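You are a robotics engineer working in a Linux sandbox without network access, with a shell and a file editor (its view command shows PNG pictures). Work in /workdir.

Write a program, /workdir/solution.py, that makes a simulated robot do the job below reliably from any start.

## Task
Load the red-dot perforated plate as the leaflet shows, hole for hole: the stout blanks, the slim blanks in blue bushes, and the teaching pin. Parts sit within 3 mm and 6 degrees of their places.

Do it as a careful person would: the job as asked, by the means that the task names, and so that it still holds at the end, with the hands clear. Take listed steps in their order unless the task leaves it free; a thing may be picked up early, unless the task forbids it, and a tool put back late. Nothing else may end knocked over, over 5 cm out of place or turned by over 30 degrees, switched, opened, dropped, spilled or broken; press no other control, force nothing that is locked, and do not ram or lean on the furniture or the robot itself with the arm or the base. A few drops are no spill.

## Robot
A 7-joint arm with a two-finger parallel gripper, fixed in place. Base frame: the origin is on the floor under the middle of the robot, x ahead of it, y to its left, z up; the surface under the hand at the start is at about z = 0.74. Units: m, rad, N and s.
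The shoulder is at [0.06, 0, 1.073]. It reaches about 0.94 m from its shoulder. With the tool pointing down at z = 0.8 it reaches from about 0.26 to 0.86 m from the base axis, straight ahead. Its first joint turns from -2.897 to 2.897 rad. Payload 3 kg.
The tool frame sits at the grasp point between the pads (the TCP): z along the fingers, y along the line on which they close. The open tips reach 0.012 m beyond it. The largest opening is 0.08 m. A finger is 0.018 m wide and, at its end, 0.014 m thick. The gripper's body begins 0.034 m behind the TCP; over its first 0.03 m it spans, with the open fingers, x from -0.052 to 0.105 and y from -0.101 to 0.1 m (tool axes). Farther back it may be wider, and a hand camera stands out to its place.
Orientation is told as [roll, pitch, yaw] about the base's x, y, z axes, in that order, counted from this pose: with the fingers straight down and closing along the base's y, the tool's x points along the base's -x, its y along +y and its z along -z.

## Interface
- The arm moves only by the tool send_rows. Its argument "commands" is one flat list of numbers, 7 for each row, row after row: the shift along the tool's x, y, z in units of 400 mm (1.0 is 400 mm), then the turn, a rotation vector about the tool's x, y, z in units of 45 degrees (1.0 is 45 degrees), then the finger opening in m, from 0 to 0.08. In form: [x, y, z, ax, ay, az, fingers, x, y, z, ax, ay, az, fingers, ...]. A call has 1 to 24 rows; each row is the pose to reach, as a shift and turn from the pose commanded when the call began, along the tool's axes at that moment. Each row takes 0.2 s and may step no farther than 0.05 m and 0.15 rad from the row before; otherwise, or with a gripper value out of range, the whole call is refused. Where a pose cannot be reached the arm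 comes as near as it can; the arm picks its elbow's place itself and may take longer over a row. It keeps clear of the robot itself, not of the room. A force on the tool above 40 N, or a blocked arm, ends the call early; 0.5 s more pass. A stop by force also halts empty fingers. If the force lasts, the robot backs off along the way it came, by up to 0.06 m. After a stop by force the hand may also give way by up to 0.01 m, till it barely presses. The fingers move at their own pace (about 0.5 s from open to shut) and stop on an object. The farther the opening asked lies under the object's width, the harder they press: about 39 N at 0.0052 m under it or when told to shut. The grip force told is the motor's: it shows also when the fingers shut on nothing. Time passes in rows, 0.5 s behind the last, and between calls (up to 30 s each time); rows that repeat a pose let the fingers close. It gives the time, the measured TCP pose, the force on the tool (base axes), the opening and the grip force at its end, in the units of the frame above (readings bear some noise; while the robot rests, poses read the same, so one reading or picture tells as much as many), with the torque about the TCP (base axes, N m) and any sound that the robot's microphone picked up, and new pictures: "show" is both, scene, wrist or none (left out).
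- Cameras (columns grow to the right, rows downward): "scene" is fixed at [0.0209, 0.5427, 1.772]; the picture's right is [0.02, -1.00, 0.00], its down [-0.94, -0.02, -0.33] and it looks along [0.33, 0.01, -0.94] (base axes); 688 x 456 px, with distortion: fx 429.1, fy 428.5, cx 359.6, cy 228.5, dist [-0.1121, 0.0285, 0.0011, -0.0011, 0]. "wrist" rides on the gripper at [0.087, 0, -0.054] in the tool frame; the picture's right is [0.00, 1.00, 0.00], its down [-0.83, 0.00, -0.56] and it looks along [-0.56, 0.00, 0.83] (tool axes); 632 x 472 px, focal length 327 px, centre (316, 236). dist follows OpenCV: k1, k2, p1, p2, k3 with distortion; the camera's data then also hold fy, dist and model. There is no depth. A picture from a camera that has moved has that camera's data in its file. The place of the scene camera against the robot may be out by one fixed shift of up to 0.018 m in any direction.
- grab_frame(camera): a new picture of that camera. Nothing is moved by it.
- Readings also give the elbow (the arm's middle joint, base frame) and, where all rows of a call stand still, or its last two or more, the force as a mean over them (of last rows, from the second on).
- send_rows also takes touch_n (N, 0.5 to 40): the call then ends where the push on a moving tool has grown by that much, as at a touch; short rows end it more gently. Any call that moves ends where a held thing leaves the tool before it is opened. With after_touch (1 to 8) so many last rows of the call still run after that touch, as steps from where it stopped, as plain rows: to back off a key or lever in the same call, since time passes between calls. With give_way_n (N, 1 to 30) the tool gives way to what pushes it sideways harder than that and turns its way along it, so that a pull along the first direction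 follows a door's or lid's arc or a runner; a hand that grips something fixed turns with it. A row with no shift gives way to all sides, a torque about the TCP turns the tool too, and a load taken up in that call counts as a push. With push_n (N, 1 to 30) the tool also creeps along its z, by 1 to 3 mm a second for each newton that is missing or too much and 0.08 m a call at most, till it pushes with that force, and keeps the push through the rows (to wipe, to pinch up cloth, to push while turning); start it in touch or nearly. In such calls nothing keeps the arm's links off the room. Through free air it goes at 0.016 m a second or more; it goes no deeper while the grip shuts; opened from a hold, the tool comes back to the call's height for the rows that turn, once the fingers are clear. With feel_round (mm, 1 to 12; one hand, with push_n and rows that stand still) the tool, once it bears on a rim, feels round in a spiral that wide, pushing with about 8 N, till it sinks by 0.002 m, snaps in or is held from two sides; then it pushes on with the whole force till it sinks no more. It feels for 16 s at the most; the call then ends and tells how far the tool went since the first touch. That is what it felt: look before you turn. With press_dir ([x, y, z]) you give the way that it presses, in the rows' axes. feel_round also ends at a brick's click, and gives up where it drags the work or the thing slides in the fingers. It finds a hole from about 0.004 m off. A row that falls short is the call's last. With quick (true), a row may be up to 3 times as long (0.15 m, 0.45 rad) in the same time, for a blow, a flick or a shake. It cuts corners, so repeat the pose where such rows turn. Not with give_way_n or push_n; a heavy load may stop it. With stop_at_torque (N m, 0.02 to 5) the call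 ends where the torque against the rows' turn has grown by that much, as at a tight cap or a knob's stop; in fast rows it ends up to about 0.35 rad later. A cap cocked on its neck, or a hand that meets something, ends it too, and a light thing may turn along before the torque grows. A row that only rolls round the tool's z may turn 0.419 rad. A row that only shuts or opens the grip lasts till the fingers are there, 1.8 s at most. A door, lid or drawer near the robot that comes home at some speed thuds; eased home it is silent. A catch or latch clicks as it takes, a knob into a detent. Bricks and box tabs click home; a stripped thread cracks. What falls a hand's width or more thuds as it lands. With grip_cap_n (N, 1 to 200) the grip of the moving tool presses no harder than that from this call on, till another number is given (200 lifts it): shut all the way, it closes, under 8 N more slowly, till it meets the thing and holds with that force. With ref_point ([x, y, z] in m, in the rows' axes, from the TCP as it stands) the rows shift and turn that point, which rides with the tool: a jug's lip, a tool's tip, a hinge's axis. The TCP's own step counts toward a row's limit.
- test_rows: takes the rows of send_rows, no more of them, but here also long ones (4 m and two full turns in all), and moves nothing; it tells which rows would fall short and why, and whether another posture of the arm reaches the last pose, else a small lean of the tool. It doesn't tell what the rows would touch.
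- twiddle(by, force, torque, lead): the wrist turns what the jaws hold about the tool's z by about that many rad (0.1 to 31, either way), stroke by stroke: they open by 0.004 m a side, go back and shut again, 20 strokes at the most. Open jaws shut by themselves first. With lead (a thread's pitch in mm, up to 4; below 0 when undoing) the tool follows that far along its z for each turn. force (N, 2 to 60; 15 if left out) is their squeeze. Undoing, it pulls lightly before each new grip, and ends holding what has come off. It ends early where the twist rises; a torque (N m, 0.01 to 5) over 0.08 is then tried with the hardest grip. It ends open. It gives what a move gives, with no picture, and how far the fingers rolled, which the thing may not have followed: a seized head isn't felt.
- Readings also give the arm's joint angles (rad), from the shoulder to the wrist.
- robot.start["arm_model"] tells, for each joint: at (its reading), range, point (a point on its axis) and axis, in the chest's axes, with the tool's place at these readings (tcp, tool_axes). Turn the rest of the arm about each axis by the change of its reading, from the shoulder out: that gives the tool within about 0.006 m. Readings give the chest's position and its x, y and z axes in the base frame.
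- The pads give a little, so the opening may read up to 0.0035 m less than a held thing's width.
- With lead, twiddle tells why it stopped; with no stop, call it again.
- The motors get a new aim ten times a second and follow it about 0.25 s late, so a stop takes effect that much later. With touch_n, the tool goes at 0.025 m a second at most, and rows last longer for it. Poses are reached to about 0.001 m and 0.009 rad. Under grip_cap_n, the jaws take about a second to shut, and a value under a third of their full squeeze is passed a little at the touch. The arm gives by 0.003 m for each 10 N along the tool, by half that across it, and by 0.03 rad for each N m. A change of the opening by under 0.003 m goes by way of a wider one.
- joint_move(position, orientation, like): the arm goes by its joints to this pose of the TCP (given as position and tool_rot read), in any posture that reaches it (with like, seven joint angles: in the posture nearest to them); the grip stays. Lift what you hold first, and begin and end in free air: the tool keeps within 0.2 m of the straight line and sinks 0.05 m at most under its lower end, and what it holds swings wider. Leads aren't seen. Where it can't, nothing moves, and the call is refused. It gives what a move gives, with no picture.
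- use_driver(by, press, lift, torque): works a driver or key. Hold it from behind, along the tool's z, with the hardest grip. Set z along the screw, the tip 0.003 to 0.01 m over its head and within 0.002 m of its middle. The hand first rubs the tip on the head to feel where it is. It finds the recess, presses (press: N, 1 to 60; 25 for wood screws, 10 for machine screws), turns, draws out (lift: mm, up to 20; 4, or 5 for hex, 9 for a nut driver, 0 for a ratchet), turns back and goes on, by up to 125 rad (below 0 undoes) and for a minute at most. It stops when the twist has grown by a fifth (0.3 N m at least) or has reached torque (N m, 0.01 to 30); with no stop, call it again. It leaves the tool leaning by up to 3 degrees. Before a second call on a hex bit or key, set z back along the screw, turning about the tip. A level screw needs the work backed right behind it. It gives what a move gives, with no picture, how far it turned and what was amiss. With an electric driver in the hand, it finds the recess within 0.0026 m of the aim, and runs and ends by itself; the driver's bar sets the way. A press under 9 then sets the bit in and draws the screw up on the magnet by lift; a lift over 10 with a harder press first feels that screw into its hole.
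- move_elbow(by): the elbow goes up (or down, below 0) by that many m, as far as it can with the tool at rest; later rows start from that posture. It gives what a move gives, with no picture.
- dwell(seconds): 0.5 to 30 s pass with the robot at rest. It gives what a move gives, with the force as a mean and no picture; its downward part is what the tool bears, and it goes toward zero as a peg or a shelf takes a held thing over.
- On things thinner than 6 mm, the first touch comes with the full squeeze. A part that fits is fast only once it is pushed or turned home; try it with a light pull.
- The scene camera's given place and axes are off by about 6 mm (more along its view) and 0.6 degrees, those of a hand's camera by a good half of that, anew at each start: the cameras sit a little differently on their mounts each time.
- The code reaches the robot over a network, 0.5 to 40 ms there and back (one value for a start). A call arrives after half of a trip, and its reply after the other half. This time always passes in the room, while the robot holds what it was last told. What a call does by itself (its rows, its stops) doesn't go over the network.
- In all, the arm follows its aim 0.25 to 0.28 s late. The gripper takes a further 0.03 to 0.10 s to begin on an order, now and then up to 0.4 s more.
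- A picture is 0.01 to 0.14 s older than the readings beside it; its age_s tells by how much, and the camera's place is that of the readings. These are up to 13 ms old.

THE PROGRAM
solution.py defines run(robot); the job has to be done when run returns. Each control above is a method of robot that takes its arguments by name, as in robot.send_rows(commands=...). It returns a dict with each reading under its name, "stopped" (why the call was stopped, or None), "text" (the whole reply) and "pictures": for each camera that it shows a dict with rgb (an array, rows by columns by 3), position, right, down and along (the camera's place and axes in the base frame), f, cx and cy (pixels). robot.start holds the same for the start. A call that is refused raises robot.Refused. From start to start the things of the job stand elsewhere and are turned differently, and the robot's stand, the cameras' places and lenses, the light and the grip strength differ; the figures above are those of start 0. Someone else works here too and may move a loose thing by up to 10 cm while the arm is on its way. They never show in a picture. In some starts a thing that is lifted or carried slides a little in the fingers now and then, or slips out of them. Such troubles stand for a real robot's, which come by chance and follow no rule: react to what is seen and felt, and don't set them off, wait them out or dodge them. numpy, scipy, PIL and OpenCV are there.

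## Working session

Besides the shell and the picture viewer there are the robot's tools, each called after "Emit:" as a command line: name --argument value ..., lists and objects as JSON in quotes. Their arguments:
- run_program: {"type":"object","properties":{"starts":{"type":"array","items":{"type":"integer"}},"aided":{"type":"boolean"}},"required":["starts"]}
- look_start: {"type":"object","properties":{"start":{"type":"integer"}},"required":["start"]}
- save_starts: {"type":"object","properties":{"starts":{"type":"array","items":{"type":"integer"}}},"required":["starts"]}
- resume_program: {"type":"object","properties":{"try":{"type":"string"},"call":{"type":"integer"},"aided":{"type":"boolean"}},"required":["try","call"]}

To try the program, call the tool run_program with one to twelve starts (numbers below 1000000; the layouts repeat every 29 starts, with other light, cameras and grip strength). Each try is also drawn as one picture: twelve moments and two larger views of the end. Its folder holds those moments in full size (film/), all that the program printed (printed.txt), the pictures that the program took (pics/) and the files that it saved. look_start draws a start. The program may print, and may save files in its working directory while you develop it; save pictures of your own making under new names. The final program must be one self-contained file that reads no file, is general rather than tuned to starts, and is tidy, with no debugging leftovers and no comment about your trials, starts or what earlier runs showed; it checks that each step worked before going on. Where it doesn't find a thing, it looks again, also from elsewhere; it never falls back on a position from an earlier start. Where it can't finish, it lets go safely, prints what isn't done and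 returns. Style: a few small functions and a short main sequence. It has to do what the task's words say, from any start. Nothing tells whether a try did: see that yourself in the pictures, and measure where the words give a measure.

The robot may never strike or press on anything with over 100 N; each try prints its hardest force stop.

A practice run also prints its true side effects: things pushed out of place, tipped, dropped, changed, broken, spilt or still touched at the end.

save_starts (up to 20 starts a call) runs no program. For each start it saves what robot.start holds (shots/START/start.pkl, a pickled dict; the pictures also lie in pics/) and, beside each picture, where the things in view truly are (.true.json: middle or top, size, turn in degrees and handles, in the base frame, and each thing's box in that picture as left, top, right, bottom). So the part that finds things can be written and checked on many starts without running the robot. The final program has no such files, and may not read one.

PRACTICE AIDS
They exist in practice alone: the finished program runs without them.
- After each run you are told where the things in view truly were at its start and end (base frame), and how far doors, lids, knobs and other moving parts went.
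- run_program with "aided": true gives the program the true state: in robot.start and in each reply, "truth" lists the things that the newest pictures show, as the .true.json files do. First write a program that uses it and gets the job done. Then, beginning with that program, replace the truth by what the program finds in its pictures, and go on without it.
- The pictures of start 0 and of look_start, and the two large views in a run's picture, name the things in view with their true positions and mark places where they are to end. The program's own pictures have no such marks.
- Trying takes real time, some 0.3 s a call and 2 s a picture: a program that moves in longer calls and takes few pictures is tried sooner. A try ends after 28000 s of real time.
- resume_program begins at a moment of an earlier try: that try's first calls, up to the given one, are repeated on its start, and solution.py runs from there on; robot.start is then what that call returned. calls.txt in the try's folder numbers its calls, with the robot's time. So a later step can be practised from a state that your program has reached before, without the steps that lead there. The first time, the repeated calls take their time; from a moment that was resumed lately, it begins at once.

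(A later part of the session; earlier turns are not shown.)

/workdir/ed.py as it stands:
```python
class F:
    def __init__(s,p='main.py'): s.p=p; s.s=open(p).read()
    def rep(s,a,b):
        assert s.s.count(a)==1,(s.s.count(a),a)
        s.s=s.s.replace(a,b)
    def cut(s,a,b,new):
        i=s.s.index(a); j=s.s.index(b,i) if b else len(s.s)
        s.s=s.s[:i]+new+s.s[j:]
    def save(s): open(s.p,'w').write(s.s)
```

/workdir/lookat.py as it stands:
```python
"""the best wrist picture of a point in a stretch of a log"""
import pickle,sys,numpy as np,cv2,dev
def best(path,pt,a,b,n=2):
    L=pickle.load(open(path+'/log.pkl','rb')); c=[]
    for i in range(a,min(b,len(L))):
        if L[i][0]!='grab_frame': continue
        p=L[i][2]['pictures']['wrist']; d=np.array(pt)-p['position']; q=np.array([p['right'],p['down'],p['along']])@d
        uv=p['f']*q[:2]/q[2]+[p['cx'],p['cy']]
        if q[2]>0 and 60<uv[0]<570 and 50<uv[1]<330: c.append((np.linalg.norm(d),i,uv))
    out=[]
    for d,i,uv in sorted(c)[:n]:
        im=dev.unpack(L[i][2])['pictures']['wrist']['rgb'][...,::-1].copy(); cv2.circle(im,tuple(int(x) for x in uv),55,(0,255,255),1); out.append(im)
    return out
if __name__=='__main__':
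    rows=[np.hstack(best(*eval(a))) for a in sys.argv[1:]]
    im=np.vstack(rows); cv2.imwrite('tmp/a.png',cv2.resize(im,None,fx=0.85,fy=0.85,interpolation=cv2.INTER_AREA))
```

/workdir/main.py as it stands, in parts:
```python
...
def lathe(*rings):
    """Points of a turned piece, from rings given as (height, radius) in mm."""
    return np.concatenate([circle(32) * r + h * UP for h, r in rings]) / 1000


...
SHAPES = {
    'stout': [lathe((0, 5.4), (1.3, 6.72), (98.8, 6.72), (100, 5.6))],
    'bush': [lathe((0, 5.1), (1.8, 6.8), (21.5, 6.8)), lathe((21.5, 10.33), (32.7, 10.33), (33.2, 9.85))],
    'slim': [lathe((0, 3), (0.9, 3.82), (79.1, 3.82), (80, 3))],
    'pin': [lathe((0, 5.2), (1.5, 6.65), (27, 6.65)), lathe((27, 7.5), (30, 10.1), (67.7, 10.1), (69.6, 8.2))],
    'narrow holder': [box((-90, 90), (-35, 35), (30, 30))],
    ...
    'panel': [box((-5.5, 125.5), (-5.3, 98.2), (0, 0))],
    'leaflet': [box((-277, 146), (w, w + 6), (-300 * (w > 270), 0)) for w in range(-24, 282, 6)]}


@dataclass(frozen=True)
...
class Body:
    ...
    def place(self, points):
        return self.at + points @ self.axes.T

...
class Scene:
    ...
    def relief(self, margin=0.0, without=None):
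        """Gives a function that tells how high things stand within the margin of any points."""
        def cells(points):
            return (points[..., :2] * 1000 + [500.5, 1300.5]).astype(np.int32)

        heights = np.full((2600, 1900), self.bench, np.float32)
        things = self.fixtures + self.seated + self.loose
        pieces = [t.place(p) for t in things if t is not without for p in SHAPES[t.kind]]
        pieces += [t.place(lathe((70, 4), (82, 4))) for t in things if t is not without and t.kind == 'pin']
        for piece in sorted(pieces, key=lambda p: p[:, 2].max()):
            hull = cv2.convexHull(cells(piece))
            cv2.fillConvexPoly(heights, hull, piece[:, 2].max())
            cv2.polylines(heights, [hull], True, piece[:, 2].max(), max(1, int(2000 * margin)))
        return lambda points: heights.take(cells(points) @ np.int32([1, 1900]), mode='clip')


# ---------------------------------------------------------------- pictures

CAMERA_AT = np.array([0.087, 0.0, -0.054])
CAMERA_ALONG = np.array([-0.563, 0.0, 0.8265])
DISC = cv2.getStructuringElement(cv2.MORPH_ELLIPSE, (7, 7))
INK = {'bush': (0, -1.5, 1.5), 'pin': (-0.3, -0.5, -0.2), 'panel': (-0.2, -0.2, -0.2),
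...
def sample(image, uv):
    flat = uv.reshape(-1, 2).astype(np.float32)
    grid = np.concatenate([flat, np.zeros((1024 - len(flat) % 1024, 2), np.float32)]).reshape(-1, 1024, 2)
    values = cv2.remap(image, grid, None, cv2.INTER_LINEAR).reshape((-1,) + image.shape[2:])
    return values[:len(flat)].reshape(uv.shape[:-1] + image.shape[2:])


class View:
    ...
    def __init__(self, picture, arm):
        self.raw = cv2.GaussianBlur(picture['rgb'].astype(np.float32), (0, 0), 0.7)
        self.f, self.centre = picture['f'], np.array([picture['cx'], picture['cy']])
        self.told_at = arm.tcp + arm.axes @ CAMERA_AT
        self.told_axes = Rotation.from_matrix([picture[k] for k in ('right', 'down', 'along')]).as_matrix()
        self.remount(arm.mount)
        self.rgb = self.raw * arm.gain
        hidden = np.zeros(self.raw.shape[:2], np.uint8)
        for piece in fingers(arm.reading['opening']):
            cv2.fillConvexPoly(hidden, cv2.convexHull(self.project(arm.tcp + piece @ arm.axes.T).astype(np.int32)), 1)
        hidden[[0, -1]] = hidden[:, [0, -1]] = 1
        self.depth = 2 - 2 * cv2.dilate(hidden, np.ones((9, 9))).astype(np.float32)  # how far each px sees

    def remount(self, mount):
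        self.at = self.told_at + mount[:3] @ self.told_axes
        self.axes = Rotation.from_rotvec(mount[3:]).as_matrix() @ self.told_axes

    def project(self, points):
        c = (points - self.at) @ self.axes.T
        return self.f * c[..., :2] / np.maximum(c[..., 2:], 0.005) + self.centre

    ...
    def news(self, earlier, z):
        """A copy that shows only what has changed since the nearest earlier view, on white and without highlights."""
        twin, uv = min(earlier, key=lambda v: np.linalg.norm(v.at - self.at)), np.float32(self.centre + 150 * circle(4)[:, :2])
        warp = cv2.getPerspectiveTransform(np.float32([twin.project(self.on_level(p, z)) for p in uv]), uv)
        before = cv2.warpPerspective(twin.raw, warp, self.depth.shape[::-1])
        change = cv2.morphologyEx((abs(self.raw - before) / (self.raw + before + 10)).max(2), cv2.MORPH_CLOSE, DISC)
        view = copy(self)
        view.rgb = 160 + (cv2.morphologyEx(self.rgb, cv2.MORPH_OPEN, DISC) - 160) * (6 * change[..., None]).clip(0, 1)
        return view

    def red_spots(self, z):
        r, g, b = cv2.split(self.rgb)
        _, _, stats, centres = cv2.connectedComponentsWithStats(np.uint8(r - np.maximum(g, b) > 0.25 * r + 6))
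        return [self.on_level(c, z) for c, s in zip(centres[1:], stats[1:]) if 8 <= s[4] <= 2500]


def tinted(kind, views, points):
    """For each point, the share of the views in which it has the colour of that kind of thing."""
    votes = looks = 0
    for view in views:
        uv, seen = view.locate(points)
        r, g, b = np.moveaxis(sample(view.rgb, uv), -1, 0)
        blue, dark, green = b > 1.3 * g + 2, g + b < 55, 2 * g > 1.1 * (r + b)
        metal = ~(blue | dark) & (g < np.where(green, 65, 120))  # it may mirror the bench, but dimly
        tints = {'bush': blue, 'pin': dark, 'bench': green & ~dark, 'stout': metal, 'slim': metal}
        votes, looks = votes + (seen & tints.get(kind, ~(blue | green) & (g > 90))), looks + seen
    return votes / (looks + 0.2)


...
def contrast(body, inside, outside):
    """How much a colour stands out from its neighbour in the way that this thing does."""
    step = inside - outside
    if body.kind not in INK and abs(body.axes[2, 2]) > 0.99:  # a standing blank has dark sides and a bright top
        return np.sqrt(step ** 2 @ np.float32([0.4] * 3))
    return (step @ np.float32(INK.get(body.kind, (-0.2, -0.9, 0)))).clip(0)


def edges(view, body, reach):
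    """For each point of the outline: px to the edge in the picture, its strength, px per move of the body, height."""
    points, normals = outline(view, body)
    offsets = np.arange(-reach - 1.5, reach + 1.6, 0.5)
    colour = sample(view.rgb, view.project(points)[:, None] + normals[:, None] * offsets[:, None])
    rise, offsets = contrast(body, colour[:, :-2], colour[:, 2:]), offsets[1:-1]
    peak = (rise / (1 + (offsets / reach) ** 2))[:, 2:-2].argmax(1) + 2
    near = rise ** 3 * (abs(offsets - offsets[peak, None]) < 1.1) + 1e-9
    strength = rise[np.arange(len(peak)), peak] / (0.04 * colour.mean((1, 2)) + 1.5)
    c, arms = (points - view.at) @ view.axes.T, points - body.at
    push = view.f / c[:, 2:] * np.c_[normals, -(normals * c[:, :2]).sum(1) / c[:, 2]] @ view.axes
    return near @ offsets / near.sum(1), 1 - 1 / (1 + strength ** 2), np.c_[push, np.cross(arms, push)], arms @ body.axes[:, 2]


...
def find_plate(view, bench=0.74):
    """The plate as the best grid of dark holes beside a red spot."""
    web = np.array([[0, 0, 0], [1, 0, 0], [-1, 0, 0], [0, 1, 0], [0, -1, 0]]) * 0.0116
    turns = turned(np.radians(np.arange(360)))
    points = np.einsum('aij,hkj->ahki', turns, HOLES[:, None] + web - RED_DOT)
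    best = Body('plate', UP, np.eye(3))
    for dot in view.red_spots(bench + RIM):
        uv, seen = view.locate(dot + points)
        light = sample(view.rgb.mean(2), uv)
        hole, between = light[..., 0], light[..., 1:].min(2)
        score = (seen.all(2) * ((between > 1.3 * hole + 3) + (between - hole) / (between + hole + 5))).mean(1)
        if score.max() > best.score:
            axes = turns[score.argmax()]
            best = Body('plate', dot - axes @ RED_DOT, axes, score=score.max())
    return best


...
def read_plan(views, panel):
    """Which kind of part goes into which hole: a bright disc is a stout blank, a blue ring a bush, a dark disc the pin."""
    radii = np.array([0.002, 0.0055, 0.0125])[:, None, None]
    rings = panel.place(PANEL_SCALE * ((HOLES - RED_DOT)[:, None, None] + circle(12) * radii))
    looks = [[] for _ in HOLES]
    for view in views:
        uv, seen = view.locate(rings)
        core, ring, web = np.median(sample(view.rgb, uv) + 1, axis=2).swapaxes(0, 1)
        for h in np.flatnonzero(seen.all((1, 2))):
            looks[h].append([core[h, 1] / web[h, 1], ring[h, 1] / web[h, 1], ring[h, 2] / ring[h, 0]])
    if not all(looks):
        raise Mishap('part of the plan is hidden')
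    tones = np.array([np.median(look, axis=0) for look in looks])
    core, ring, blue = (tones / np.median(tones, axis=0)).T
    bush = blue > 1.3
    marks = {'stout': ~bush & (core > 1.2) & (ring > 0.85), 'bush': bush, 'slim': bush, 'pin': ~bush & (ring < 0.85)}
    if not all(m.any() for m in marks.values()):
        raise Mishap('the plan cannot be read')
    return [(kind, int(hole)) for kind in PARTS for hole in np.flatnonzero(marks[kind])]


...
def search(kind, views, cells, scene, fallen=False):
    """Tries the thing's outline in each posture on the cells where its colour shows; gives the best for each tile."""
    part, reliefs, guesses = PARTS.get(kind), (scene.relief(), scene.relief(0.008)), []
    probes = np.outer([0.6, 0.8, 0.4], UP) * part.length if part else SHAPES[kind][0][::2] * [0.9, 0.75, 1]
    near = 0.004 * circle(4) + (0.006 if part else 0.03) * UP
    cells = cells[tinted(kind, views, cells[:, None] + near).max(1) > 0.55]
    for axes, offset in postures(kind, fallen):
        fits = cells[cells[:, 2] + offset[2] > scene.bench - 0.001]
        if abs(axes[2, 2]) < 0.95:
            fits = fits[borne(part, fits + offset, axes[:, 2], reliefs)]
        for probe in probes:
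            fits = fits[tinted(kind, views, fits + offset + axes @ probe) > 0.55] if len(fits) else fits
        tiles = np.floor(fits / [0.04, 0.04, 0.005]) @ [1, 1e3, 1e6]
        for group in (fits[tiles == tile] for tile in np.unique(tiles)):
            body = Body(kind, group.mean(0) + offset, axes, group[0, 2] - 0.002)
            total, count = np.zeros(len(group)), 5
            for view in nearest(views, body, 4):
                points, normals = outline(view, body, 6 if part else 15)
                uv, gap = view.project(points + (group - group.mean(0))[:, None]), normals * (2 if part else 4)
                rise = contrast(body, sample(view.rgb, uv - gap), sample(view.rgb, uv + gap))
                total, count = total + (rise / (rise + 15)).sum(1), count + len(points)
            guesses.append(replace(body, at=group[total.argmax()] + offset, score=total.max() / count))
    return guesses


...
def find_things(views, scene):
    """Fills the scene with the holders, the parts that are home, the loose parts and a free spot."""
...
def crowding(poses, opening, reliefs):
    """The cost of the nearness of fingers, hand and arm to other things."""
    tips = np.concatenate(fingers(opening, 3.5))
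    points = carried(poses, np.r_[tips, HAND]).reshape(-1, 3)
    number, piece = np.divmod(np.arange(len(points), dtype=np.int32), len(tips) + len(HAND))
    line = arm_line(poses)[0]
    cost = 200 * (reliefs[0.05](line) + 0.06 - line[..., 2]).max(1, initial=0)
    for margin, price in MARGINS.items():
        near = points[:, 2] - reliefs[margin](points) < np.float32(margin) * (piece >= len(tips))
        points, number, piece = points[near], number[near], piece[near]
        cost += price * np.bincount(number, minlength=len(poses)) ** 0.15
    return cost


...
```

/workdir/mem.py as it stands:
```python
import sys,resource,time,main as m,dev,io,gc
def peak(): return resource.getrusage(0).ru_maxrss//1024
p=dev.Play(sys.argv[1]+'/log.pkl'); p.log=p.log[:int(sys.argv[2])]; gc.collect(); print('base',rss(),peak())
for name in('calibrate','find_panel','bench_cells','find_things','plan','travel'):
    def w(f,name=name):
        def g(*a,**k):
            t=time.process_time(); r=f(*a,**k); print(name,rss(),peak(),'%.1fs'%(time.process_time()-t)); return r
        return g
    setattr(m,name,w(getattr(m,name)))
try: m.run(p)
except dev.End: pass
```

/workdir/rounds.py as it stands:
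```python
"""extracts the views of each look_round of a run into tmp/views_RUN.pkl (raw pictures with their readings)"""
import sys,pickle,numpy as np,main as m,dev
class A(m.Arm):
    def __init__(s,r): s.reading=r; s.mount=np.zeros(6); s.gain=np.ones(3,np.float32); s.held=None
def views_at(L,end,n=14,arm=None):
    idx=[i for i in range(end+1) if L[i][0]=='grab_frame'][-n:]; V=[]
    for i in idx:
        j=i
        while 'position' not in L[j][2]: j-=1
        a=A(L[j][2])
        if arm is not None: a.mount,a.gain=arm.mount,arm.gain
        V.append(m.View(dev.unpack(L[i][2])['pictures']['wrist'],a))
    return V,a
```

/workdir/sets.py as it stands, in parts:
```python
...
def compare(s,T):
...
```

```bash
cd /workdir; cp main.py tmp/main_v5.py; cat > t16.py <<'EOF'
from ed import F
f=F()
f.cut('''        def cells(points):
            return (points[..., :2] * 1000''','''

# ---------------------------------------------------------------- pictures''','''        def cells(points):
            return (points[..., :2] * 1000 + offset).astype(np.int32)

        heights, offset = np.full((1600, 1600), self.bench, np.float32), np.float32(800.5 - 1000 * self.plate.at[:2])
        things = [thing for thing in self.fixtures + self.seated + self.loose if thing is not without]
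        pieces = [thing.place(piece) for thing in things for piece in SHAPES[thing.kind]]
        pieces += [thing.place(PIN_TIP) for thing in things if thing.kind == 'pin']
        for piece in sorted(pieces, key=lambda p: p[:, 2].max()):
            hull = cv2.convexHull(cells(piece))
            cv2.fillConvexPoly(heights, hull, piece[:, 2].max())
            cv2.polylines(heights, [hull], True, piece[:, 2].max(), max(1, int(2000 * margin)))
        return lambda points: heights.take(cells(points) @ np.int32([1, 1600]), mode='clip')
''')
f.rep('''for w in range(-24, 282, 6)]}
''','''for w in range(-24, 282, 6)]}
PIN_TIP = lathe((70, 4), (82, 4))  # too faint to be part of the pin's outline
''')
f.rep('''        self.raw = cv2.GaussianBlur(picture['rgb'].astype(np.float32), (0, 0), 0.7)
''','''        self.rgb = cv2.GaussianBlur(picture['rgb'] * arm.gain, (0, 0), 0.7)
''')
f.rep('''        self.rgb = self.raw * arm.gain
        hidden = np.zeros(self.raw.shape[:2], np.uint8)''','''        hidden = np.zeros(self.rgb.shape[:2], np.uint8)''')
f.rep('''        before = cv2.warpPerspective(twin.raw, warp, self.depth.shape[::-1])
        change = cv2.morphologyEx((abs(self.raw - before) / (self.raw + before + 10)).max(2), cv2.MORPH_CLOSE, DISC)''',
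'''        before = cv2.warpPerspective(twin.rgb, warp, self.depth.shape[::-1])
        change = cv2.morphologyEx((abs(self.rgb - before) / (self.rgb + before + 10)).max(2), cv2.MORPH_CLOSE, DISC)''')
f.save()
EOF
grep -n "raw\|gain" main.py *.py | grep -v "^t[0-9]" | sort -u | head -40; grep -h -A0 "calibrate" runs/024_*/trace.txt | head -3; cat sets.py; cat tight.py; ls sets | head -80
```

```text
main.py:1050:            print(f'Looking again: {mishap}.')
main.py:208:        self.raw = cv2.GaussianBlur(picture['rgb'].astype(np.float32), (0, 0), 0.7)
main.py:213:        self.rgb = self.raw * arm.gain
main.py:214:        hidden = np.zeros(self.raw.shape[:2], np.uint8)
main.py:252:        before = cv2.warpPerspective(twin.raw, warp, self.depth.shape[::-1])
main.py:253:        change = cv2.morphologyEx((abs(self.raw - before) / (self.raw + before + 10)).max(2), cv2.MORPH_CLOSE, DISC)
main.py:415:    greys = np.concatenate([sample(v.raw, v.project(webs))[v.sees(webs)] for v, _ in guesses])
main.py:416:    arm.mount, arm.gain = x[:6], 100 / np.median(greys, axis=0)
main.py:419:        view.rgb = view.raw * arm.gain
main.py:752:        self.mount, self.gain = np.zeros(6), np.ones(3, np.float32)
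main.py:820:def drawn_in(poses, reach):
main.py:832:    return drawn_in(start + way * share[:, None], np.interp(share, [0, 1], spans).clip(0.69, REACH + 0.002))
main.py:844:    over_start, over_goal = drawn_in(np.array([np.r_[p[:2], z, p[3:]] for p in (start, goal)]), REACH)
main.py:867:    return view_from(arm, drawn_in(pose[None], 0.7)[0])
off.py:16:def draw(view,bodies,colour=(0,0,255),zoom=1):
off2.py:1:"""parts against the TRUE plate at the end of aided runs"""
rounds.py:11:        if arm is not None: a.mount,a.gain=arm.mount,arm.gain
rounds.py:1:"""extracts the views of each look_round of a run into tmp/views_RUN.pkl (raw pictures with their readings)"""
rounds.py:4:    def __init__(s,r): s.reading=r; s.mount=np.zeros(6); s.gain=np.ones(3,np.float32); s.held=None
see.py:81:def draw(view, bodies, zoom=4, pad=14, colour=(0,0,255)):
sets.py:27:        pl,a.mount,a.gain,pn=pickle.load(open(c,'rb')); s.plate=m.Body('plate',*pl); s.leaflet=m.Body('leaflet',*pn)
sets.py:28:        for v in V: v.remount(a.mount); v.rgb=v.raw*a.gain
sets.py:31:        pickle.dump(((s.plate.at,s.plate.axes),a.mount,a.gain,(s.leaflet.at,s.leaflet.axes)),open(c,'wb'))
[30 3.9s] calibrate plate(0.4737 0.5234 0.7793 ax 0.00 -0.00 1.00 s0.00) -45.0 mount [-0.0003  0.0009  0.0012  0.0005 -0.0011 -0.0005]
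--
[336 2.6s] calibrate plate(0.4737 0.5234 0.7794 ax 0.00 -0.00 1.00 s0.00) -44.96 mount [-0.0002  0.0005  0.0013  0.0017 -0.0006 -0.0001]
"""rounds of pictures with truth, from aided logs"""
import sys,pickle,glob,os,re,numpy as np,main as m,dev,rounds
K={'stout':'stout','slim':'slim','reducing':'bush','teaching':'pin','wide':'wide holder','narrow':'narrow holder'}
PLAN=[('stout',h) for h in (36,38,40)]+[(k,h) for k in('bush','slim') for h in (14,16,18,20)]+[('pin',5)]
def extract(path):
    L=pickle.load(open(path+'/log.pkl','rb')); name=path.rstrip('/').split('/')[-1]
    ends=[int(x) for x in re.findall(r'^\[(\d+) [\d.]+s\] calibrate',open(path+'/trace.txt').read(),re.M)]
    for end in ends:
        idx=[i for i in range(end+1) if L[i][0]=='grab_frame'][-14:]
        if end==ends[0]: idx+=[i for i in range(end+1,end+5) if L[i][0]=='grab_frame']
        shots=[]
        for i in idx:
            j=i
            while 'position' not in L[j][2]: j-=1
            shots.append(({k:v for k,v in L[j][2].items() if k not in('pictures','truth')},L[i][2]['pictures']['wrist']))
        T=[]
        for i in range(idx[-1],idx[0]-1,-1):
            for t in L[i][2].get('truth') or []:
                if not any(t['name']==o['name'] and np.linalg.norm(np.subtract(t['centre'],o['centre']))<0.006 for o in T): T.append(t)
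        pickle.dump((shots,T),open('sets/%s_%d.pkl'%(name,end),'wb'))
def get(f):
    shots,T=pickle.load(open(f,'rb')); V=[]
    for r,p in shots:
        a=rounds.A(r); V.append(m.View(dev.unpack({'pictures':{'wrist':p}})['pictures']['wrist'],a))
    s=m.Scene(plan=PLAN); c=f.replace('.pkl','.cal')
    if os.path.exists(c):
        pl,a.mount,a.gain,pn=pickle.load(open(c,'rb')); s.plate=m.Body('plate',*pl); s.leaflet=m.Body('leaflet',*pn)
        for v in V: v.remount(a.mount); v.rgb=v.raw*a.gain
    else:
        s.plate=m.calibrate(a,V,None); s.leaflet=m.replace(m.find_panel(V,s.plate),kind='leaflet')
        pickle.dump(((s.plate.at,s.plate.axes),a.mount,a.gain,(s.leaflet.at,s.leaflet.axes)),open(c,'wb'))
    first=glob.glob(f.rsplit('_',1)[0]+'_3[012].pkl')[0]
    s.first_views=V
    if first!=f:
        s.first_views=get(first)[1]
        for v in s.first_views: v.remount(a.mount)
    return s,V,T
def compare(s,T):
    out=[]; B=s.holders+s.loose+s.seated; used=set()
    for t in T:
        k=K.get(t['name'].split()[0])
        if not k: continue
        c=np.array(t['centre']); cand=[(np.linalg.norm((b.middle-c)[:2 if 'holder' in k else 3]),i) for i,b in enumerate(B) if b.kind==k]
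        d,i=min(cand,default=(1,0))
        if d<0.004:
            used.add(i)
            tilt=np.degrees(np.arccos(B[i].axes[2,2].clip(-1,1)))
            if k in m.PARTS and (t['tilt']>3 or min(abs(tilt-t['tilt']),abs(180-tilt-t['tilt']) if k not in m.INK else 99)>4 or B[i].score and B[i].score<0.6): out.append('%s ok(tilt %d/%d d%.1f s%.2f)'%(k,t['tilt'],tilt,d*1000,B[i].score))
        else: out.append('MISSING %s %s tilt %s (d%.0f)'%(k,t['centre'],t['tilt'],d*1000))
    for i,b in enumerate(B):
        if i not in used: out.append('FALSE '+dev.B(b))
    return out
if __name__=='__main__':
    import time
    if sys.argv[1]=='x':
        os.makedirs('sets',exist_ok=True)
        for p in sys.argv[2:]: extract(p)
    else:
        for f in sys.argv[1:]:
            s,V,T=get(f); t=time.process_time(); m.find_things(V,s)
            print(f[5:-4],'%.0fs'%(time.process_time()-t),'filled',len(s.filled),'; '.join(compare(s,T)),flush=True)
import sys,pickle,os,numpy as np,main as m,sets,dev
def scene(f):
    c=f.replace('.pkl','.scn')
    if not os.path.exists(c):
        s,V,T=sets.get(f); m.find_things(V,s); s.first_views=[]
        D=lambda b:(b.kind,b.at,b.axes,b.floor,b.score)
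        pickle.dump((D(s.plate),D(s.leaflet),[D(b) for b in s.holders],[D(b) for b in s.loose],s.filled,s.spot),open(c,'wb'))
    p,l,h,lo,fi,sp=pickle.load(open(c,'rb')); B=lambda t:m.Body(*t)
    return m.Scene(plate=B(p),leaflet=B(l),plan=sets.PLAN,filled=fi,holders=[B(t) for t in h],loose=[B(t) for t in lo],spot=sp)
if __name__=='__main__':
  for f in sys.argv[1:]:
    s=scene(f); s.loose=[b for b in s.loose if b.kind!='stout']
    for part in s.loose:
        if part.kind!='bush': continue
        res=[]
        for filled in ([],sets.PLAN[:3]):
            s.filled=filled; R={mg:s.relief(mg,without=part) for mg in (*m.MARGINS,0.05)}
            g=sorted(m.grasps(part,R).values(),key=lambda t:t[0]); res.append(g)
        if res[1][0][0]<5: continue
        print(f,dev.B(part),'now %.1f'%res[0][0][0],res[0][0][1])
        for cost,pose in res[1][:5]:
            tips=np.concatenate(m.fingers(0.029,3.5)); P=np.r_[tips,m.HAND]; pts=m.carried(pose[None],P)[0]
            gap=pts[:,2]-R[0.001](pts); bad=np.flatnonzero(gap<0.001); w=bad[gap[bad].argmin()] if len(bad) else 0
            print('   %.1f'%cost,pose,'n',len(bad),'worst %.1f'%(1000*gap[w]),'tool',P[w],'world',pts[w])
012_start4_30.cal
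012_start4_30.pkl
012_start4_30.scn
012_start4_371.cal
012_start4_371.pkl
013_start1_196.cal
013_start1_196.pkl
013_start1_32.cal
013_start1_32.pkl
013_start1_32.scn
013_start1_381.cal
013_start1_381.pkl
013_start3_30.cal
013_start3_30.pkl
013_start3_30.scn
013_start3_366.cal
013_start3_366.pkl
013_start3_399.pkl
013_start3_433.pkl
013_start3_466.pkl
013_start3_499.pkl
013_start3_533.pkl
013_start3_566.pkl
013_start7_30.cal
013_start7_30.pkl
013_start7_30.scn
013_start7_348.cal
013_start7_348.pkl
013_start7_381.pkl
013_start7_415.pkl
013_start7_448.pkl
013_start7_481.pkl
013_start7_515.pkl
013_start7_548.pkl
013_start8_157.cal
013_start8_157.pkl
013_start8_279.cal
013_start8_279.pkl
013_start8_30.cal
013_start8_30.pkl
013_start8_30.scn
013_start8_426.pkl
013_start8_459.pkl
013_start8_492.pkl
013_start8_526.pkl
013_start8_559.pkl
015_start11_214.cal
015_start11_214.pkl
015_start11_31.cal
015_start11_31.pkl
015_start11_31.scn
015_start11_396.cal
015_start11_396.pkl
015_start21_230.cal
015_start21_230.pkl
015_start21_31.cal
015_start21_31.pkl
015_start21_31.scn
015_start21_313.cal
015_start21_313.pkl
015_start21_398.cal
015_start21_398.pkl
015_start21_482.cal
015_start21_482.pkl
015_start21_659.cal
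015_start21_659.pkl
015_start2_201.cal
015_start2_201.pkl
015_start2_261.cal
015_start2_261.pkl
015_start2_303.cal
015_start2_303.pkl
015_start2_31.cal
015_start2_31.pkl
015_start2_31.scn
015_start2_344.cal
015_start2_344.pkl
015_start2_386.cal
015_start2_386.pkl
015_start5_222.pkl
```

```bash
cd /workdir; cat > t16.py <<'EOF'
from ed import F
f=F()
f.cut('''        def cells(points):
            return (points[..., :2] * 1000''','''

# ---------------------------------------------------------------- pictures''','''        def cells(points):
            return (points[..., :2] * 1000 + offset).astype(np.int32)

        heights, offset = np.full((1500, 1500), self.bench, np.float32), np.float32(750.5 - 1000 * self.plate.at[:2])
        things = [thing for thing in self.fixtures + self.seated + self.loose if thing is not without]
        pieces = [thing.place(piece) for thing in things for piece in SHAPES[thing.kind]]
        pieces += [thing.place(PIN_TIP) for thing in things if thing.kind == 'pin']
        for piece in sorted(pieces, key=lambda p: p[:, 2].max()):
            hull = cv2.convexHull(cells(piece))
            cv2.fillConvexPoly(heights, hull, piece[:, 2].max())
            cv2.polylines(heights, [hull], True, piece[:, 2].max(), max(1, int(2000 * margin)))
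        return lambda points: heights.take(cells(points) @ np.int32([1, len(heights)]), mode='clip')
''')
f.rep('''for w in range(-24, 282, 6)]}
''','''for w in range(-24, 282, 6)]}
PIN_TIP = lathe((70, 4), (82, 4))  # an obstacle, but no part of the outline that is sought
''')
f.rep('''        self.raw = cv2.GaussianBlur(picture['rgb'].astype(np.float32), (0, 0), 0.7)
''','''        self.pixels, self.gain = cv2.GaussianBlur(picture['rgb'].astype(np.uint16) * LEVELS, (0, 0), 0.7), arm.gain
''')
f.rep('''        self.rgb = self.raw * arm.gain
        hidden = np.zeros(self.raw.shape[:2], np.uint8)''','''        hidden = np.zeros(self.pixels.shape[:2], np.uint8)''')
f.rep('''    def remount(self, mount):''','''    def colour(self, uv):
        return sample(self.pixels, uv) * self.gain

    def remount(self, mount):''')
f.cut('''        before = cv2.warpPerspective(twin.raw''','''        _, _, stats, centres''','''        now, before = np.float32([self.pixels, cv2.warpPerspective(twin.pixels, warp, self.depth.shape[::-1])])
        change = cv2.morphologyEx((abs(now - before) / (now + before + 10 * LEVELS)).max(2), cv2.MORPH_CLOSE, DISC)
        view, white = copy(self), 160 / self.gain
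        view.pixels = np.uint16(white + (cv2.morphologyEx(now, cv2.MORPH_OPEN, DISC) - white) * (6 * change[..., None]).clip(0, 1))
        return view

    def red_spots(self, z):
        r, g, b = cv2.split(self.pixels * self.gain)
''')
f.rep('''DISC = cv2.get''','''LEVELS = 64  # steps to each grey level of a smoothed picture
DISC = cv2.get''')
f.rep("np.moveaxis(sample(view.rgb, uv), -1, 0)","np.moveaxis(view.colour(uv), -1, 0)")
f.rep("colour = sample(view.rgb, view.project(points)","colour = view.colour(view.project(points)")
f.rep('''        light = sample(view.rgb.mean(2), uv)
        hole,''','''        light = view.colour(uv).mean(-1)
        hole,''')
f.rep('''    light = sample(view.rgb.mean(2), uv)
    rise''','''    light = view.colour(uv).mean(-1)
    rise''')
f.rep("sample(v.raw, v.project(webs))","sample(v.pixels, v.project(webs))")
f.rep("arm.mount, arm.gain = x[:6], 100 / np.median(greys, axis=0)","arm.mount, arm.gain = x[:6], np.float32(100 / np.median(greys, axis=0))")
f.rep("        view.rgb = view.raw * arm.gain\n","        view.gain = arm.gain\n")
f.rep("np.median(sample(view.rgb, uv) + 1, axis=2)","np.median(view.colour(uv) + 1, axis=2)")
f.rep("contrast(body, sample(view.rgb, uv - gap), sample(view.rgb, uv + gap))","contrast(body, view.colour(uv - gap), view.colour(uv + gap))")
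f.rep("np.zeros(6), np.ones(3, np.float32)","np.zeros(6), np.ones(3, np.float32) / LEVELS")
f.rep('''    """The cost of the nearness of fingers, hand and arm to other things."""
''','''    """The cost of the nearness of fingers, hand and arm to other things."""
    if len(poses) > 50:
        return np.concatenate([crowding(some, opening, reliefs) for some in np.array_split(poses, len(poses) // 40 + 1)])
''')
f.save()
f=F('sets.py')
f.rep("v.remount(a.mount); v.rgb=v.raw*a.gain","v.remount(a.mount); v.gain=np.float32(a.gain/(64 if a.gain.max()>0.2 else 1))")
f.save()
f=F('rounds.py')
f.rep("s.gain=np.ones(3,np.float32)","s.gain=np.ones(3,np.float32)/64")
f.save()
EOF
python t16.py; grep -n "\.rgb\|\.raw" main.py lookat.py watch.py; python mem.py runs/024_start3 60
```

```text
base 131 134
calibrate 160 166 4.0s
find_panel 157 166 2.5s
bench_cells 170 196 0.8s
find_things 200 302 40.0s
plan 175 302 2.0s
travel 184 302 0.0s
travel 194 302 0.1s
plan 175 302 1.9s
travel 184 302 0.0s
```

```bash
cd /workdir; cat > t17.py <<'EOF'
import sys,tracemalloc,main as m,sets,time
s,V,T=sets.get(sys.argv[1])
tracemalloc.start()
for name in('bench_cells','search','best_fits','is_home'):
    def w(f,name=name):
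        def g(*a,**k):
            tracemalloc.reset_peak(); t=time.process_time(); r=f(*a,**k); c,p=tracemalloc.get_traced_memory()
            if name!='is_home': print(name,a[0] if name=='search' else '',k,len(r),c>>20,p>>20,'%.1fs'%(time.process_time()-t))
            return r
        return g
    setattr(m,name,w(getattr(m,name)))
m.find_things(V,s)
print(sets.compare(s,T))
EOF
python t17.py sets/015_start21_313.pkl; ls sets/*.pkl | wc -l
```

```text
bench_cells  {} 3 5 29 0.8s
search narrow holder {} 276 6 46 6.3s
search wide holder {} 191 6 46 3.7s
best_fits  {} 6 6 7 2.4s
search bush {} 12 27 128 2.6s
best_fits  {} 1 27 27 0.2s
search bush {'fallen': True} 702 27 128 15.1s
best_fits  {} 2 27 27 1.3s
search pin {} 2 27 128 2.4s
best_fits  {} 1 27 27 0.2s
search slim {} 64 27 128 3.3s
best_fits  {} 10 27 27 2.3s
['slim ok(tilt 0/0 d0.8 s0.57)', 'bush ok(tilt 90/95 d0.6 s0.85)', 'slim ok(tilt 0/0 d0.6 s0.57)']
91
```

```bash
cd /workdir; python - <<'EOF'
from ed import F
f=F()
f.rep("cells = cells[tinted(kind, views, cells[:, None] + near).max(1) > 0.55]","cells = cells[np.max([tinted(kind, views, cells + step) for step in near], axis=0) > 0.55]")
f.save()
EOF
python t17.py sets/015_start21_313.pkl; cat runs/025_start0/trace.txt | grep -vE "see_|is_home|lower_in|pick held" | cut -c1-200 | tail -60
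```

```text
bench_cells  {} 3 5 29 0.8s
search narrow holder {} 276 6 30 6.0s
search wide holder {} 191 6 30 5.1s
best_fits  {} 6 6 7 3.7s
search bush {} 12 27 69 4.1s
best_fits  {} 1 27 27 0.3s
search bush {'fallen': True} 702 27 69 24.8s
best_fits  {} 2 27 27 2.1s
search pin {} 2 27 69 4.1s
best_fits  {} 1 27 27 0.4s
search slim {} 64 27 69 5.4s
best_fits  {} 10 27 27 3.4s
['slim ok(tilt 0/0 d0.8 s0.57)', 'bush ok(tilt 90/95 d0.6 s0.85)', 'slim ok(tilt 0/0 d0.6 s0.57)']
[412 4.0s] calibrate plate(0.4032 0.5941 0.7789 ax 0.00 -0.00 1.00 s0.00) -45.0 mount [-0.0024  0.0028  0.0018 -0.0013  0.0025  0.0013]
[412 4.4s] find_panel panel(0.6221 0.6399 0.7604 ax -0.56 -0.65 0.51 s0.90)
[412 36.2s] find_things seats 12 empty 6 spot [0.1812 0.4852 0.7396]
    narrow holder(0.2082 0.7765 0.7391 ax 0.00 -0.00 1.00 s0.97)
    wide holder(0.6107 0.4502 0.7396 ax -0.00 -0.00 1.00 s0.91)
    bush(0.5378 0.4504 0.7460 ax -0.49 0.86 0.15 s0.90)
    pin(0.1447 0.7081 0.7394 ax -0.00 0.00 1.00 s0.90)
    slim(0.5964 0.5203 0.7447 ax -0.00 -0.00 1.00 s0.68)
    slim(0.6206 0.4836 0.7450 ax -0.00 -0.00 1.00 s0.65)
    slim(0.6453 0.4472 0.7449 ax -0.00 0.00 1.00 s0.64)
    slim(0.6698 0.4104 0.7450 ax -0.00 -0.00 1.00 s0.62)
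[412] MISHAP no bush is in sight and within reach
[460 2.8s] calibrate plate(0.4032 0.5942 0.7790 ax 0.00 -0.00 1.00 s0.00) -44.99 mount [-0.0024  0.0024  0.0022 -0.0002  0.0025  0.0013]
[460 1.8s] find_panel panel(0.6218 0.6398 0.7606 ax -0.56 -0.65 0.51 s0.91)
[460 28.2s] find_things seats 12 empty 6 spot [0.1811 0.4852 0.7397]
    narrow holder(0.2083 0.7765 0.7394 ax 0.00 -0.00 1.00 s0.97)
    wide holder(0.6107 0.4501 0.7396 ax -0.00 0.00 1.00 s0.91)
    bush(0.5376 0.4506 0.7462 ax -0.49 0.86 0.15 s0.90)
    pin(0.1449 0.7079 0.7397 ax -0.00 0.00 1.00 s0.89)
    slim(0.5962 0.5204 0.7443 ax -0.00 -0.00 1.00 s0.70)
    slim(0.6206 0.4835 0.7450 ax -0.00 0.00 1.00 s0.69)
    slim(0.6699 0.4104 0.7450 ax -0.00 -0.00 1.00 s0.66)
    slim(0.6453 0.4472 0.7448 ax -0.00 -0.00 1.00 s0.66)
[460] MISHAP no bush is in sight and within reach
[508 2.9s] calibrate plate(0.4032 0.5940 0.7791 ax 0.00 -0.00 1.00 s0.00) -45.0 mount [-0.0023  0.0025  0.0019 -0.0002  0.0027  0.0013]
[508 2.0s] find_panel panel(0.6221 0.6398 0.7606 ax -0.56 -0.65 0.51 s0.88)
[508 34.2s] find_things seats 12 empty 6 spot [0.1811 0.4851 0.7398]
    narrow holder(0.2082 0.7764 0.7397 ax 0.00 -0.00 1.00 s0.97)
    wide holder(0.6107 0.4501 0.7399 ax -0.00 -0.00 1.00 s0.91)
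    bush(0.5373 0.4504 0.7464 ax -0.49 0.86 0.16 s0.91)
    pin(0.1446 0.7080 0.7398 ax -0.00 0.00 1.00 s0.91)
    slim(0.5962 0.5201 0.7448 ax -0.00 -0.00 1.00 s0.67)
    slim(0.6698 0.4105 0.7452 ax -0.00 -0.00 1.00 s0.66)
    slim(0.6453 0.4470 0.7452 ax -0.00 -0.00 1.00 s0.65)
    slim(0.6208 0.4835 0.7452 ax -0.00 -0.00 1.00 s0.64)
[508] MISHAP no bush is in sight and within reach
[556 2.7s] calibrate plate(0.4032 0.5941 0.7793 ax 0.00 -0.00 1.00 s0.00) -45.03 mount [-0.0025  0.0023  0.0016  0.0007  0.0024  0.0008]
[556 1.8s] find_panel panel(0.6220 0.6397 0.7611 ax -0.56 -0.65 0.51 s0.88)
[556 30.4s] find_things seats 12 empty 6 spot [0.1811 0.4853 0.74  ]
    narrow holder(0.2084 0.7768 0.7397 ax 0.00 -0.00 1.00 s0.97)
    wide holder(0.6106 0.4504 0.7401 ax -0.00 0.00 1.00 s0.90)
    bush(0.5374 0.4506 0.7467 ax -0.49 0.85 0.16 s0.91)
    pin(0.1448 0.7079 0.7403 ax -0.00 0.00 1.00 s0.91)
    slim(0.5963 0.5203 0.7449 ax -0.00 -0.00 1.00 s0.68)
    slim(0.6452 0.4471 0.7454 ax -0.00 -0.00 1.00 s0.65)
    slim(0.6207 0.4835 0.7454 ax -0.00 -0.00 1.00 s0.64)
    slim(0.6699 0.4105 0.7456 ax -0.00 -0.00 1.00 s0.62)
[556] MISHAP no bush is in sight and within reach
[604 3.9s] calibrate plate(0.4032 0.5941 0.7790 ax 0.00 -0.00 1.00 s0.00) -45.0 mount [-0.0026  0.0026  0.0021 -0.0005  0.002   0.0013]
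[604 3.0s] find_panel panel(0.6221 0.6400 0.7603 ax -0.57 -0.65 0.50 s0.89)
[604 45.6s] find_things seats 12 empty 6 spot [0.1812 0.4852 0.7397]
    narrow holder(0.2083 0.7765 0.7395 ax 0.00 -0.00 1.00 s0.97)
    wide holder(0.6107 0.4501 0.7395 ax -0.00 0.00 1.00 s0.91)
    bush(0.5376 0.4506 0.7462 ax -0.50 0.85 0.15 s0.90)
    pin(0.1448 0.7079 0.7399 ax -0.00 0.00 1.00 s0.91)
    slim(0.5962 0.5203 0.7444 ax -0.00 -0.00 1.00 s0.69)
    slim(0.6208 0.4835 0.7449 ax -0.00 -0.00 1.00 s0.67)
    slim(0.6699 0.4104 0.7449 ax -0.00 -0.00 1.00 s0.66)
    slim(0.6455 0.4471 0.7446 ax -0.00 -0.00 1.00 s0.65)
[604] MISHAP no bush is in sight and within reach
```

```bash
cd /workdir; cat runs/025_start11/trace.txt | grep -vE "see_|is_home|lower_in|pick held" | cut -c1-200 | tail -22; cat lookat.py; cat droptest.py | head -40
```

```text
[699] MISHAP no pin is in sight and within reach
[747 4.9s] calibrate plate(0.5092 0.4882 0.7788 ax 0.00 -0.00 1.00 s0.00) -44.77 mount [-0.0005  0.0008  0.0013  0.0005  0.009  -0.002 ]
[747 3.9s] find_panel panel(0.7360 0.5133 0.7601 ax -0.58 -0.64 0.50 s0.89)
[747 35.0s] find_things seats 12 empty 1 spot [0.2193 0.4743 0.7395]
    wide holder(0.7006 0.2556 0.7397 ax -0.00 -0.00 1.00 s0.96)
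    narrow holder(0.3889 0.7223 0.7402 ax 0.00 -0.00 1.00 s0.93)
    pin(0.4689 0.6382 0.7502 ax 0.25 0.97 0.00 s0.85)
[747] MISHAP no pin is in sight and within reach
[795 3.4s] calibrate plate(0.5093 0.4882 0.7790 ax 0.00 -0.00 1.00 s0.00) -44.79 mount [-0.0005  0.0006  0.0011  0.0009  0.009  -0.0024]
[795 2.0s] find_panel panel(0.7359 0.5131 0.7604 ax -0.58 -0.64 0.50 s0.89)
[795 27.0s] find_things seats 12 empty 1 spot [0.2209 0.473  0.7397]
    narrow holder(0.3891 0.7224 0.7403 ax -0.00 -0.00 1.00 s0.96)
    wide holder(0.7008 0.2554 0.7398 ax -0.00 -0.00 1.00 s0.96)
    pin(0.4691 0.6381 0.7507 ax 0.25 0.97 -0.00 s0.86)
[795] MISHAP no pin is in sight and within reach
[843 4.4s] calibrate plate(0.5092 0.4883 0.7787 ax 0.00 -0.00 1.00 s0.00) -44.79 mount [-0.0009  0.0004  0.0015  0.0011  0.0074 -0.0028]
[843 3.3s] find_panel panel(0.7355 0.5131 0.7600 ax -0.58 -0.64 0.50 s0.90)
[843 43.3s] find_things seats 12 empty 1 spot [0.2207 0.473  0.7394]
    wide holder(0.7004 0.2555 0.7395 ax -0.00 -0.00 1.00 s0.97)
    narrow holder(0.3889 0.7223 0.7398 ax -0.00 -0.00 1.00 s0.96)
    pin(0.4690 0.6382 0.7498 ax 0.25 0.97 0.00 s0.87)
[843] MISHAP no pin is in sight and within reach
"""the best wrist picture of a point in a stretch of a log"""
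import pickle,sys,numpy as np,cv2,dev
def best(path,pt,a,b,n=2):
    L=pickle.load(open(path+'/log.pkl','rb')); c=[]
    for i in range(a,min(b,len(L))):
        if L[i][0]!='grab_frame': continue
        p=L[i][2]['pictures']['wrist']; d=np.array(pt)-p['position']; q=np.array([p['right'],p['down'],p['along']])@d
        uv=p['f']*q[:2]/q[2]+[p['cx'],p['cy']]
        if q[2]>0 and 60<uv[0]<570 and 50<uv[1]<330: c.append((np.linalg.norm(d),i,uv))
    out=[]
    for d,i,uv in sorted(c)[:n]:
        im=dev.unpack(L[i][2])['pictures']['wrist']['rgb'][...,::-1].copy(); cv2.circle(im,tuple(int(x) for x in uv),55,(0,255,255),1); out.append(im)
    return out
if __name__=='__main__':
    rows=[np.hstack(best(*eval(a))) for a in sys.argv[1:]]
    im=np.vstack(rows); cv2.imwrite('tmp/a.png',cv2.resize(im,None,fx=0.85,fy=0.85,interpolation=cv2.INTER_AREA))
"""development only: loads some parts, drops the others on their way, then takes one round of pictures"""
import sys; sys.path.insert(0,'/workdir')
import numpy as np, main as m, dev
class Cut(Exception): pass
def job(robot):
    arm, scene = m.Arm(robot), m.Scene()
    rng=np.random.default_rng(int(abs(robot.start['joint_angles'][0] if 'joint_angles' in robot.start else robot.start['position'][0])*1e4)+SEED)
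    m.look_round(arm, scene, 0)
    for n,place in enumerate(scene.empty):
        try:
            if n not in (2,6,9,10,11):
                m.load(arm, scene, place); continue
            seat = scene.seat(*place)
            part, way, pick_pose, place_pose, goal = m.plan(scene, seat)
            m.pick(arm, scene, way, pick_pose); scene.loose.remove(part)
            f0=arm.follow
            def follow(poses,**o):
                d=np.linalg.norm(poses[:,:2]-poses[0,:2],axis=1); k0=int(np.argmax(d>0.02))
                k=int(rng.integers(k0,len(poses)))
                rows=poses[:k+3]
                if k>12: f0(poses[:k-6]); rows=poses[k-6:k+3]
                from scipy.spatial.transform import Rotation as R
                sh=(rows[:,:3]-arm.tcp)@arm.axes/0.4; tu=R.from_matrix(arm.axes.T@m.tool_axes(rows)).as_rotvec()/(np.pi/4)
                op=np.zeros(len(rows)); op[-4:]=m.PARTS[part.kind].width+0.003
                arm.reading=robot.send_rows(commands=np.c_[sh,tu,op].ravel().tolist()); arm.yaw=rows[-1,3]
                arm.held=None; arm.opening=op[-1]; raise Cut()
            arm.follow=follow
            try: m.travel(arm, scene, m.over(arm, seat, place_pose[3], m.HOVER))
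            except Cut: pass
            finally: del arm.follow
            arm.set_fingers(0.04); arm.shift(0.08*m.UP)
        except m.Mishap as e:
            print('mishap',e); m.get_clear(arm,scene)
    m.get_clear(arm,scene)
    m.find_things=lambda *a:None
    dev.say('last round from',dev.COUNT[0]())
    m.look_round(arm, scene, 0)
SEED=0
def run(robot):
    import importlib; importlib.reload(m); importlib.reload(dev)
```

```bash
cd /workdir; grep -E "MISHAP|calibrate" runs/025_start0/trace.txt runs/025_start11/trace.txt runs/025_start1/trace.txt | cut -c1-110 | head -50; python lookat.py "'runs/025_start0',[0.53,0.465,0.75],370,605" "'runs/025_start11',[0.479,0.678,0.75],650,845"
```

```text
runs/025_start0/trace.txt:[30 3.5s] calibrate plate(0.4032 0.5938 0.7798 ax 0.00 -0.00 1.00 s0.00) -45.0 mount
runs/025_start0/trace.txt:[64] MISHAP DROPPED stout at row 5/14
runs/025_start0/trace.txt:[94 2.5s] calibrate plate(0.4032 0.5938 0.7802 ax 0.00 -0.00 1.00 s0.00) -45.01 moun
runs/025_start0/trace.txt:[157] MISHAP DROPPED bush at row 4/12
runs/025_start0/trace.txt:[187 2.4s] calibrate plate(0.4033 0.5940 0.7794 ax 0.00 -0.00 1.00 s0.00) -44.97 mou
runs/025_start0/trace.txt:[247] MISHAP DROPPED bush at row 14/17
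runs/025_start0/trace.txt:[277 2.1s] calibrate plate(0.4031 0.5940 0.7792 ax 0.00 -0.00 1.00 s0.00) -44.96 mou
runs/025_start0/trace.txt:[303] MISHAP the hand met something on its way to the bush
runs/025_start0/trace.txt:[334 2.2s] calibrate plate(0.4031 0.5940 0.7790 ax 0.00 -0.00 1.00 s0.00) -45.01 mou
runs/025_start0/trace.txt:[334] MISHAP no bush is in sight and within reach
runs/025_start0/trace.txt:[364 3.5s] calibrate plate(0.4032 0.5940 0.7788 ax 0.00 -0.00 1.00 s0.00) -45.01 mou
runs/025_start0/trace.txt:[364] MISHAP no bush is in sight and within reach
runs/025_start0/trace.txt:[412 4.0s] calibrate plate(0.4032 0.5941 0.7789 ax 0.00 -0.00 1.00 s0.00) -45.0 moun
runs/025_start0/trace.txt:[412] MISHAP no bush is in sight and within reach
runs/025_start0/trace.txt:[460 2.8s] calibrate plate(0.4032 0.5942 0.7790 ax 0.00 -0.00 1.00 s0.00) -44.99 mou
runs/025_start0/trace.txt:[460] MISHAP no bush is in sight and within reach
runs/025_start0/trace.txt:[508 2.9s] calibrate plate(0.4032 0.5940 0.7791 ax 0.00 -0.00 1.00 s0.00) -45.0 moun
runs/025_start0/trace.txt:[508] MISHAP no bush is in sight and within reach
runs/025_start0/trace.txt:[556 2.7s] calibrate plate(0.4032 0.5941 0.7793 ax 0.00 -0.00 1.00 s0.00) -45.03 mou
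runs/025_start0/trace.txt:[556] MISHAP no bush is in sight and within reach
runs/025_start0/trace.txt:[604 3.9s] calibrate plate(0.4032 0.5941 0.7790 ax 0.00 -0.00 1.00 s0.00) -45.0 moun
runs/025_start0/trace.txt:[604] MISHAP no bush is in sight and within reach
runs/025_start11/trace.txt:[30 3.2s] calibrate plate(0.5086 0.4881 0.7794 ax 0.00 -0.00 1.00 s0.00) -45.02 mou
runs/025_start11/trace.txt:[47] MISHAP DROPPED stout at row 2/8
runs/025_start11/trace.txt:[77 2.9s] calibrate plate(0.5086 0.4881 0.7791 ax 0.00 -0.00 1.00 s0.00) -45.01 mou
runs/025_start11/trace.txt:[151] MISHAP DROPPED bush at row 14/16
runs/025_start11/trace.txt:[181 2.4s] calibrate plate(0.5085 0.4881 0.7791 ax 0.00 -0.00 1.00 s0.00) -44.98 mo
runs/025_start11/trace.txt:[220] MISHAP DROPPED bush at row 5/12
runs/025_start11/trace.txt:[250 2.6s] calibrate plate(0.5086 0.4879 0.7795 ax 0.00 -0.00 1.00 s0.00) -45.02 mo
runs/025_start11/trace.txt:[408] MISHAP DROPPED slim at row 10/13
runs/025_start11/trace.txt:[438 3.3s] calibrate plate(0.5092 0.4882 0.7784 ax 0.00 -0.00 1.00 s0.00) -44.77 mo
runs/025_start11/trace.txt:[488 2.6s] calibrate plate(0.5092 0.4883 0.7787 ax 0.00 -0.00 1.00 s0.00) -44.79 mo
runs/025_start11/trace.txt:[524] MISHAP DROPPED pin at row 11/18
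runs/025_start11/trace.txt:[555 2.7s] calibrate plate(0.5091 0.4882 0.7785 ax 0.00 -0.00 1.00 s0.00) -44.78 mo
runs/025_start11/trace.txt:[566] MISHAP the hand met something on its way to the pin
runs/025_start11/trace.txt:[596 3.8s] calibrate plate(0.5092 0.4883 0.7788 ax 0.00 -0.00 1.00 s0.00) -44.79 mo
runs/025_start11/trace.txt:[603] MISHAP the hand met something on its way to the pin
runs/025_start11/trace.txt:[651 4.2s] calibrate plate(0.5091 0.4883 0.7789 ax 0.00 -0.00 1.00 s0.00) -44.82 mo
runs/025_start11/trace.txt:[651] MISHAP no pin is in sight and within reach
runs/025_start11/trace.txt:[699 4.6s] calibrate plate(0.5093 0.4881 0.7789 ax 0.00 -0.00 1.00 s0.00) -44.8 mou
runs/025_start11/trace.txt:[699] MISHAP no pin is in sight and within reach
runs/025_start11/trace.txt:[747 4.9s] calibrate plate(0.5092 0.4882 0.7788 ax 0.00 -0.00 1.00 s0.00) -44.77 mo
runs/025_start11/trace.txt:[747] MISHAP no pin is in sight and within reach
runs/025_start11/trace.txt:[795 3.4s] calibrate plate(0.5093 0.4882 0.7790 ax 0.00 -0.00 1.00 s0.00) -44.79 mo
runs/025_start11/trace.txt:[795] MISHAP no pin is in sight and within reach
runs/025_start11/trace.txt:[843 4.4s] calibrate plate(0.5092 0.4883 0.7787 ax 0.00 -0.00 1.00 s0.00) -44.79 mo
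runs/025_start11/trace.txt:[843] MISHAP no pin is in sight and within reach
runs/025_start1/trace.txt:[32 3.2s] calibrate plate(0.5445 0.5229 0.7794 ax 0.00 -0.00 1.00 s0.00) -45.01 moun
runs/025_start1/trace.txt:[70] MISHAP DROPPED stout at row 10/13
runs/025_start1/trace.txt:[100 36.0s] calibrate plate(0.5446 0.5230 0.7786 ax 0.00 -0.00 1.00 s0.00) -44.99 mo
```

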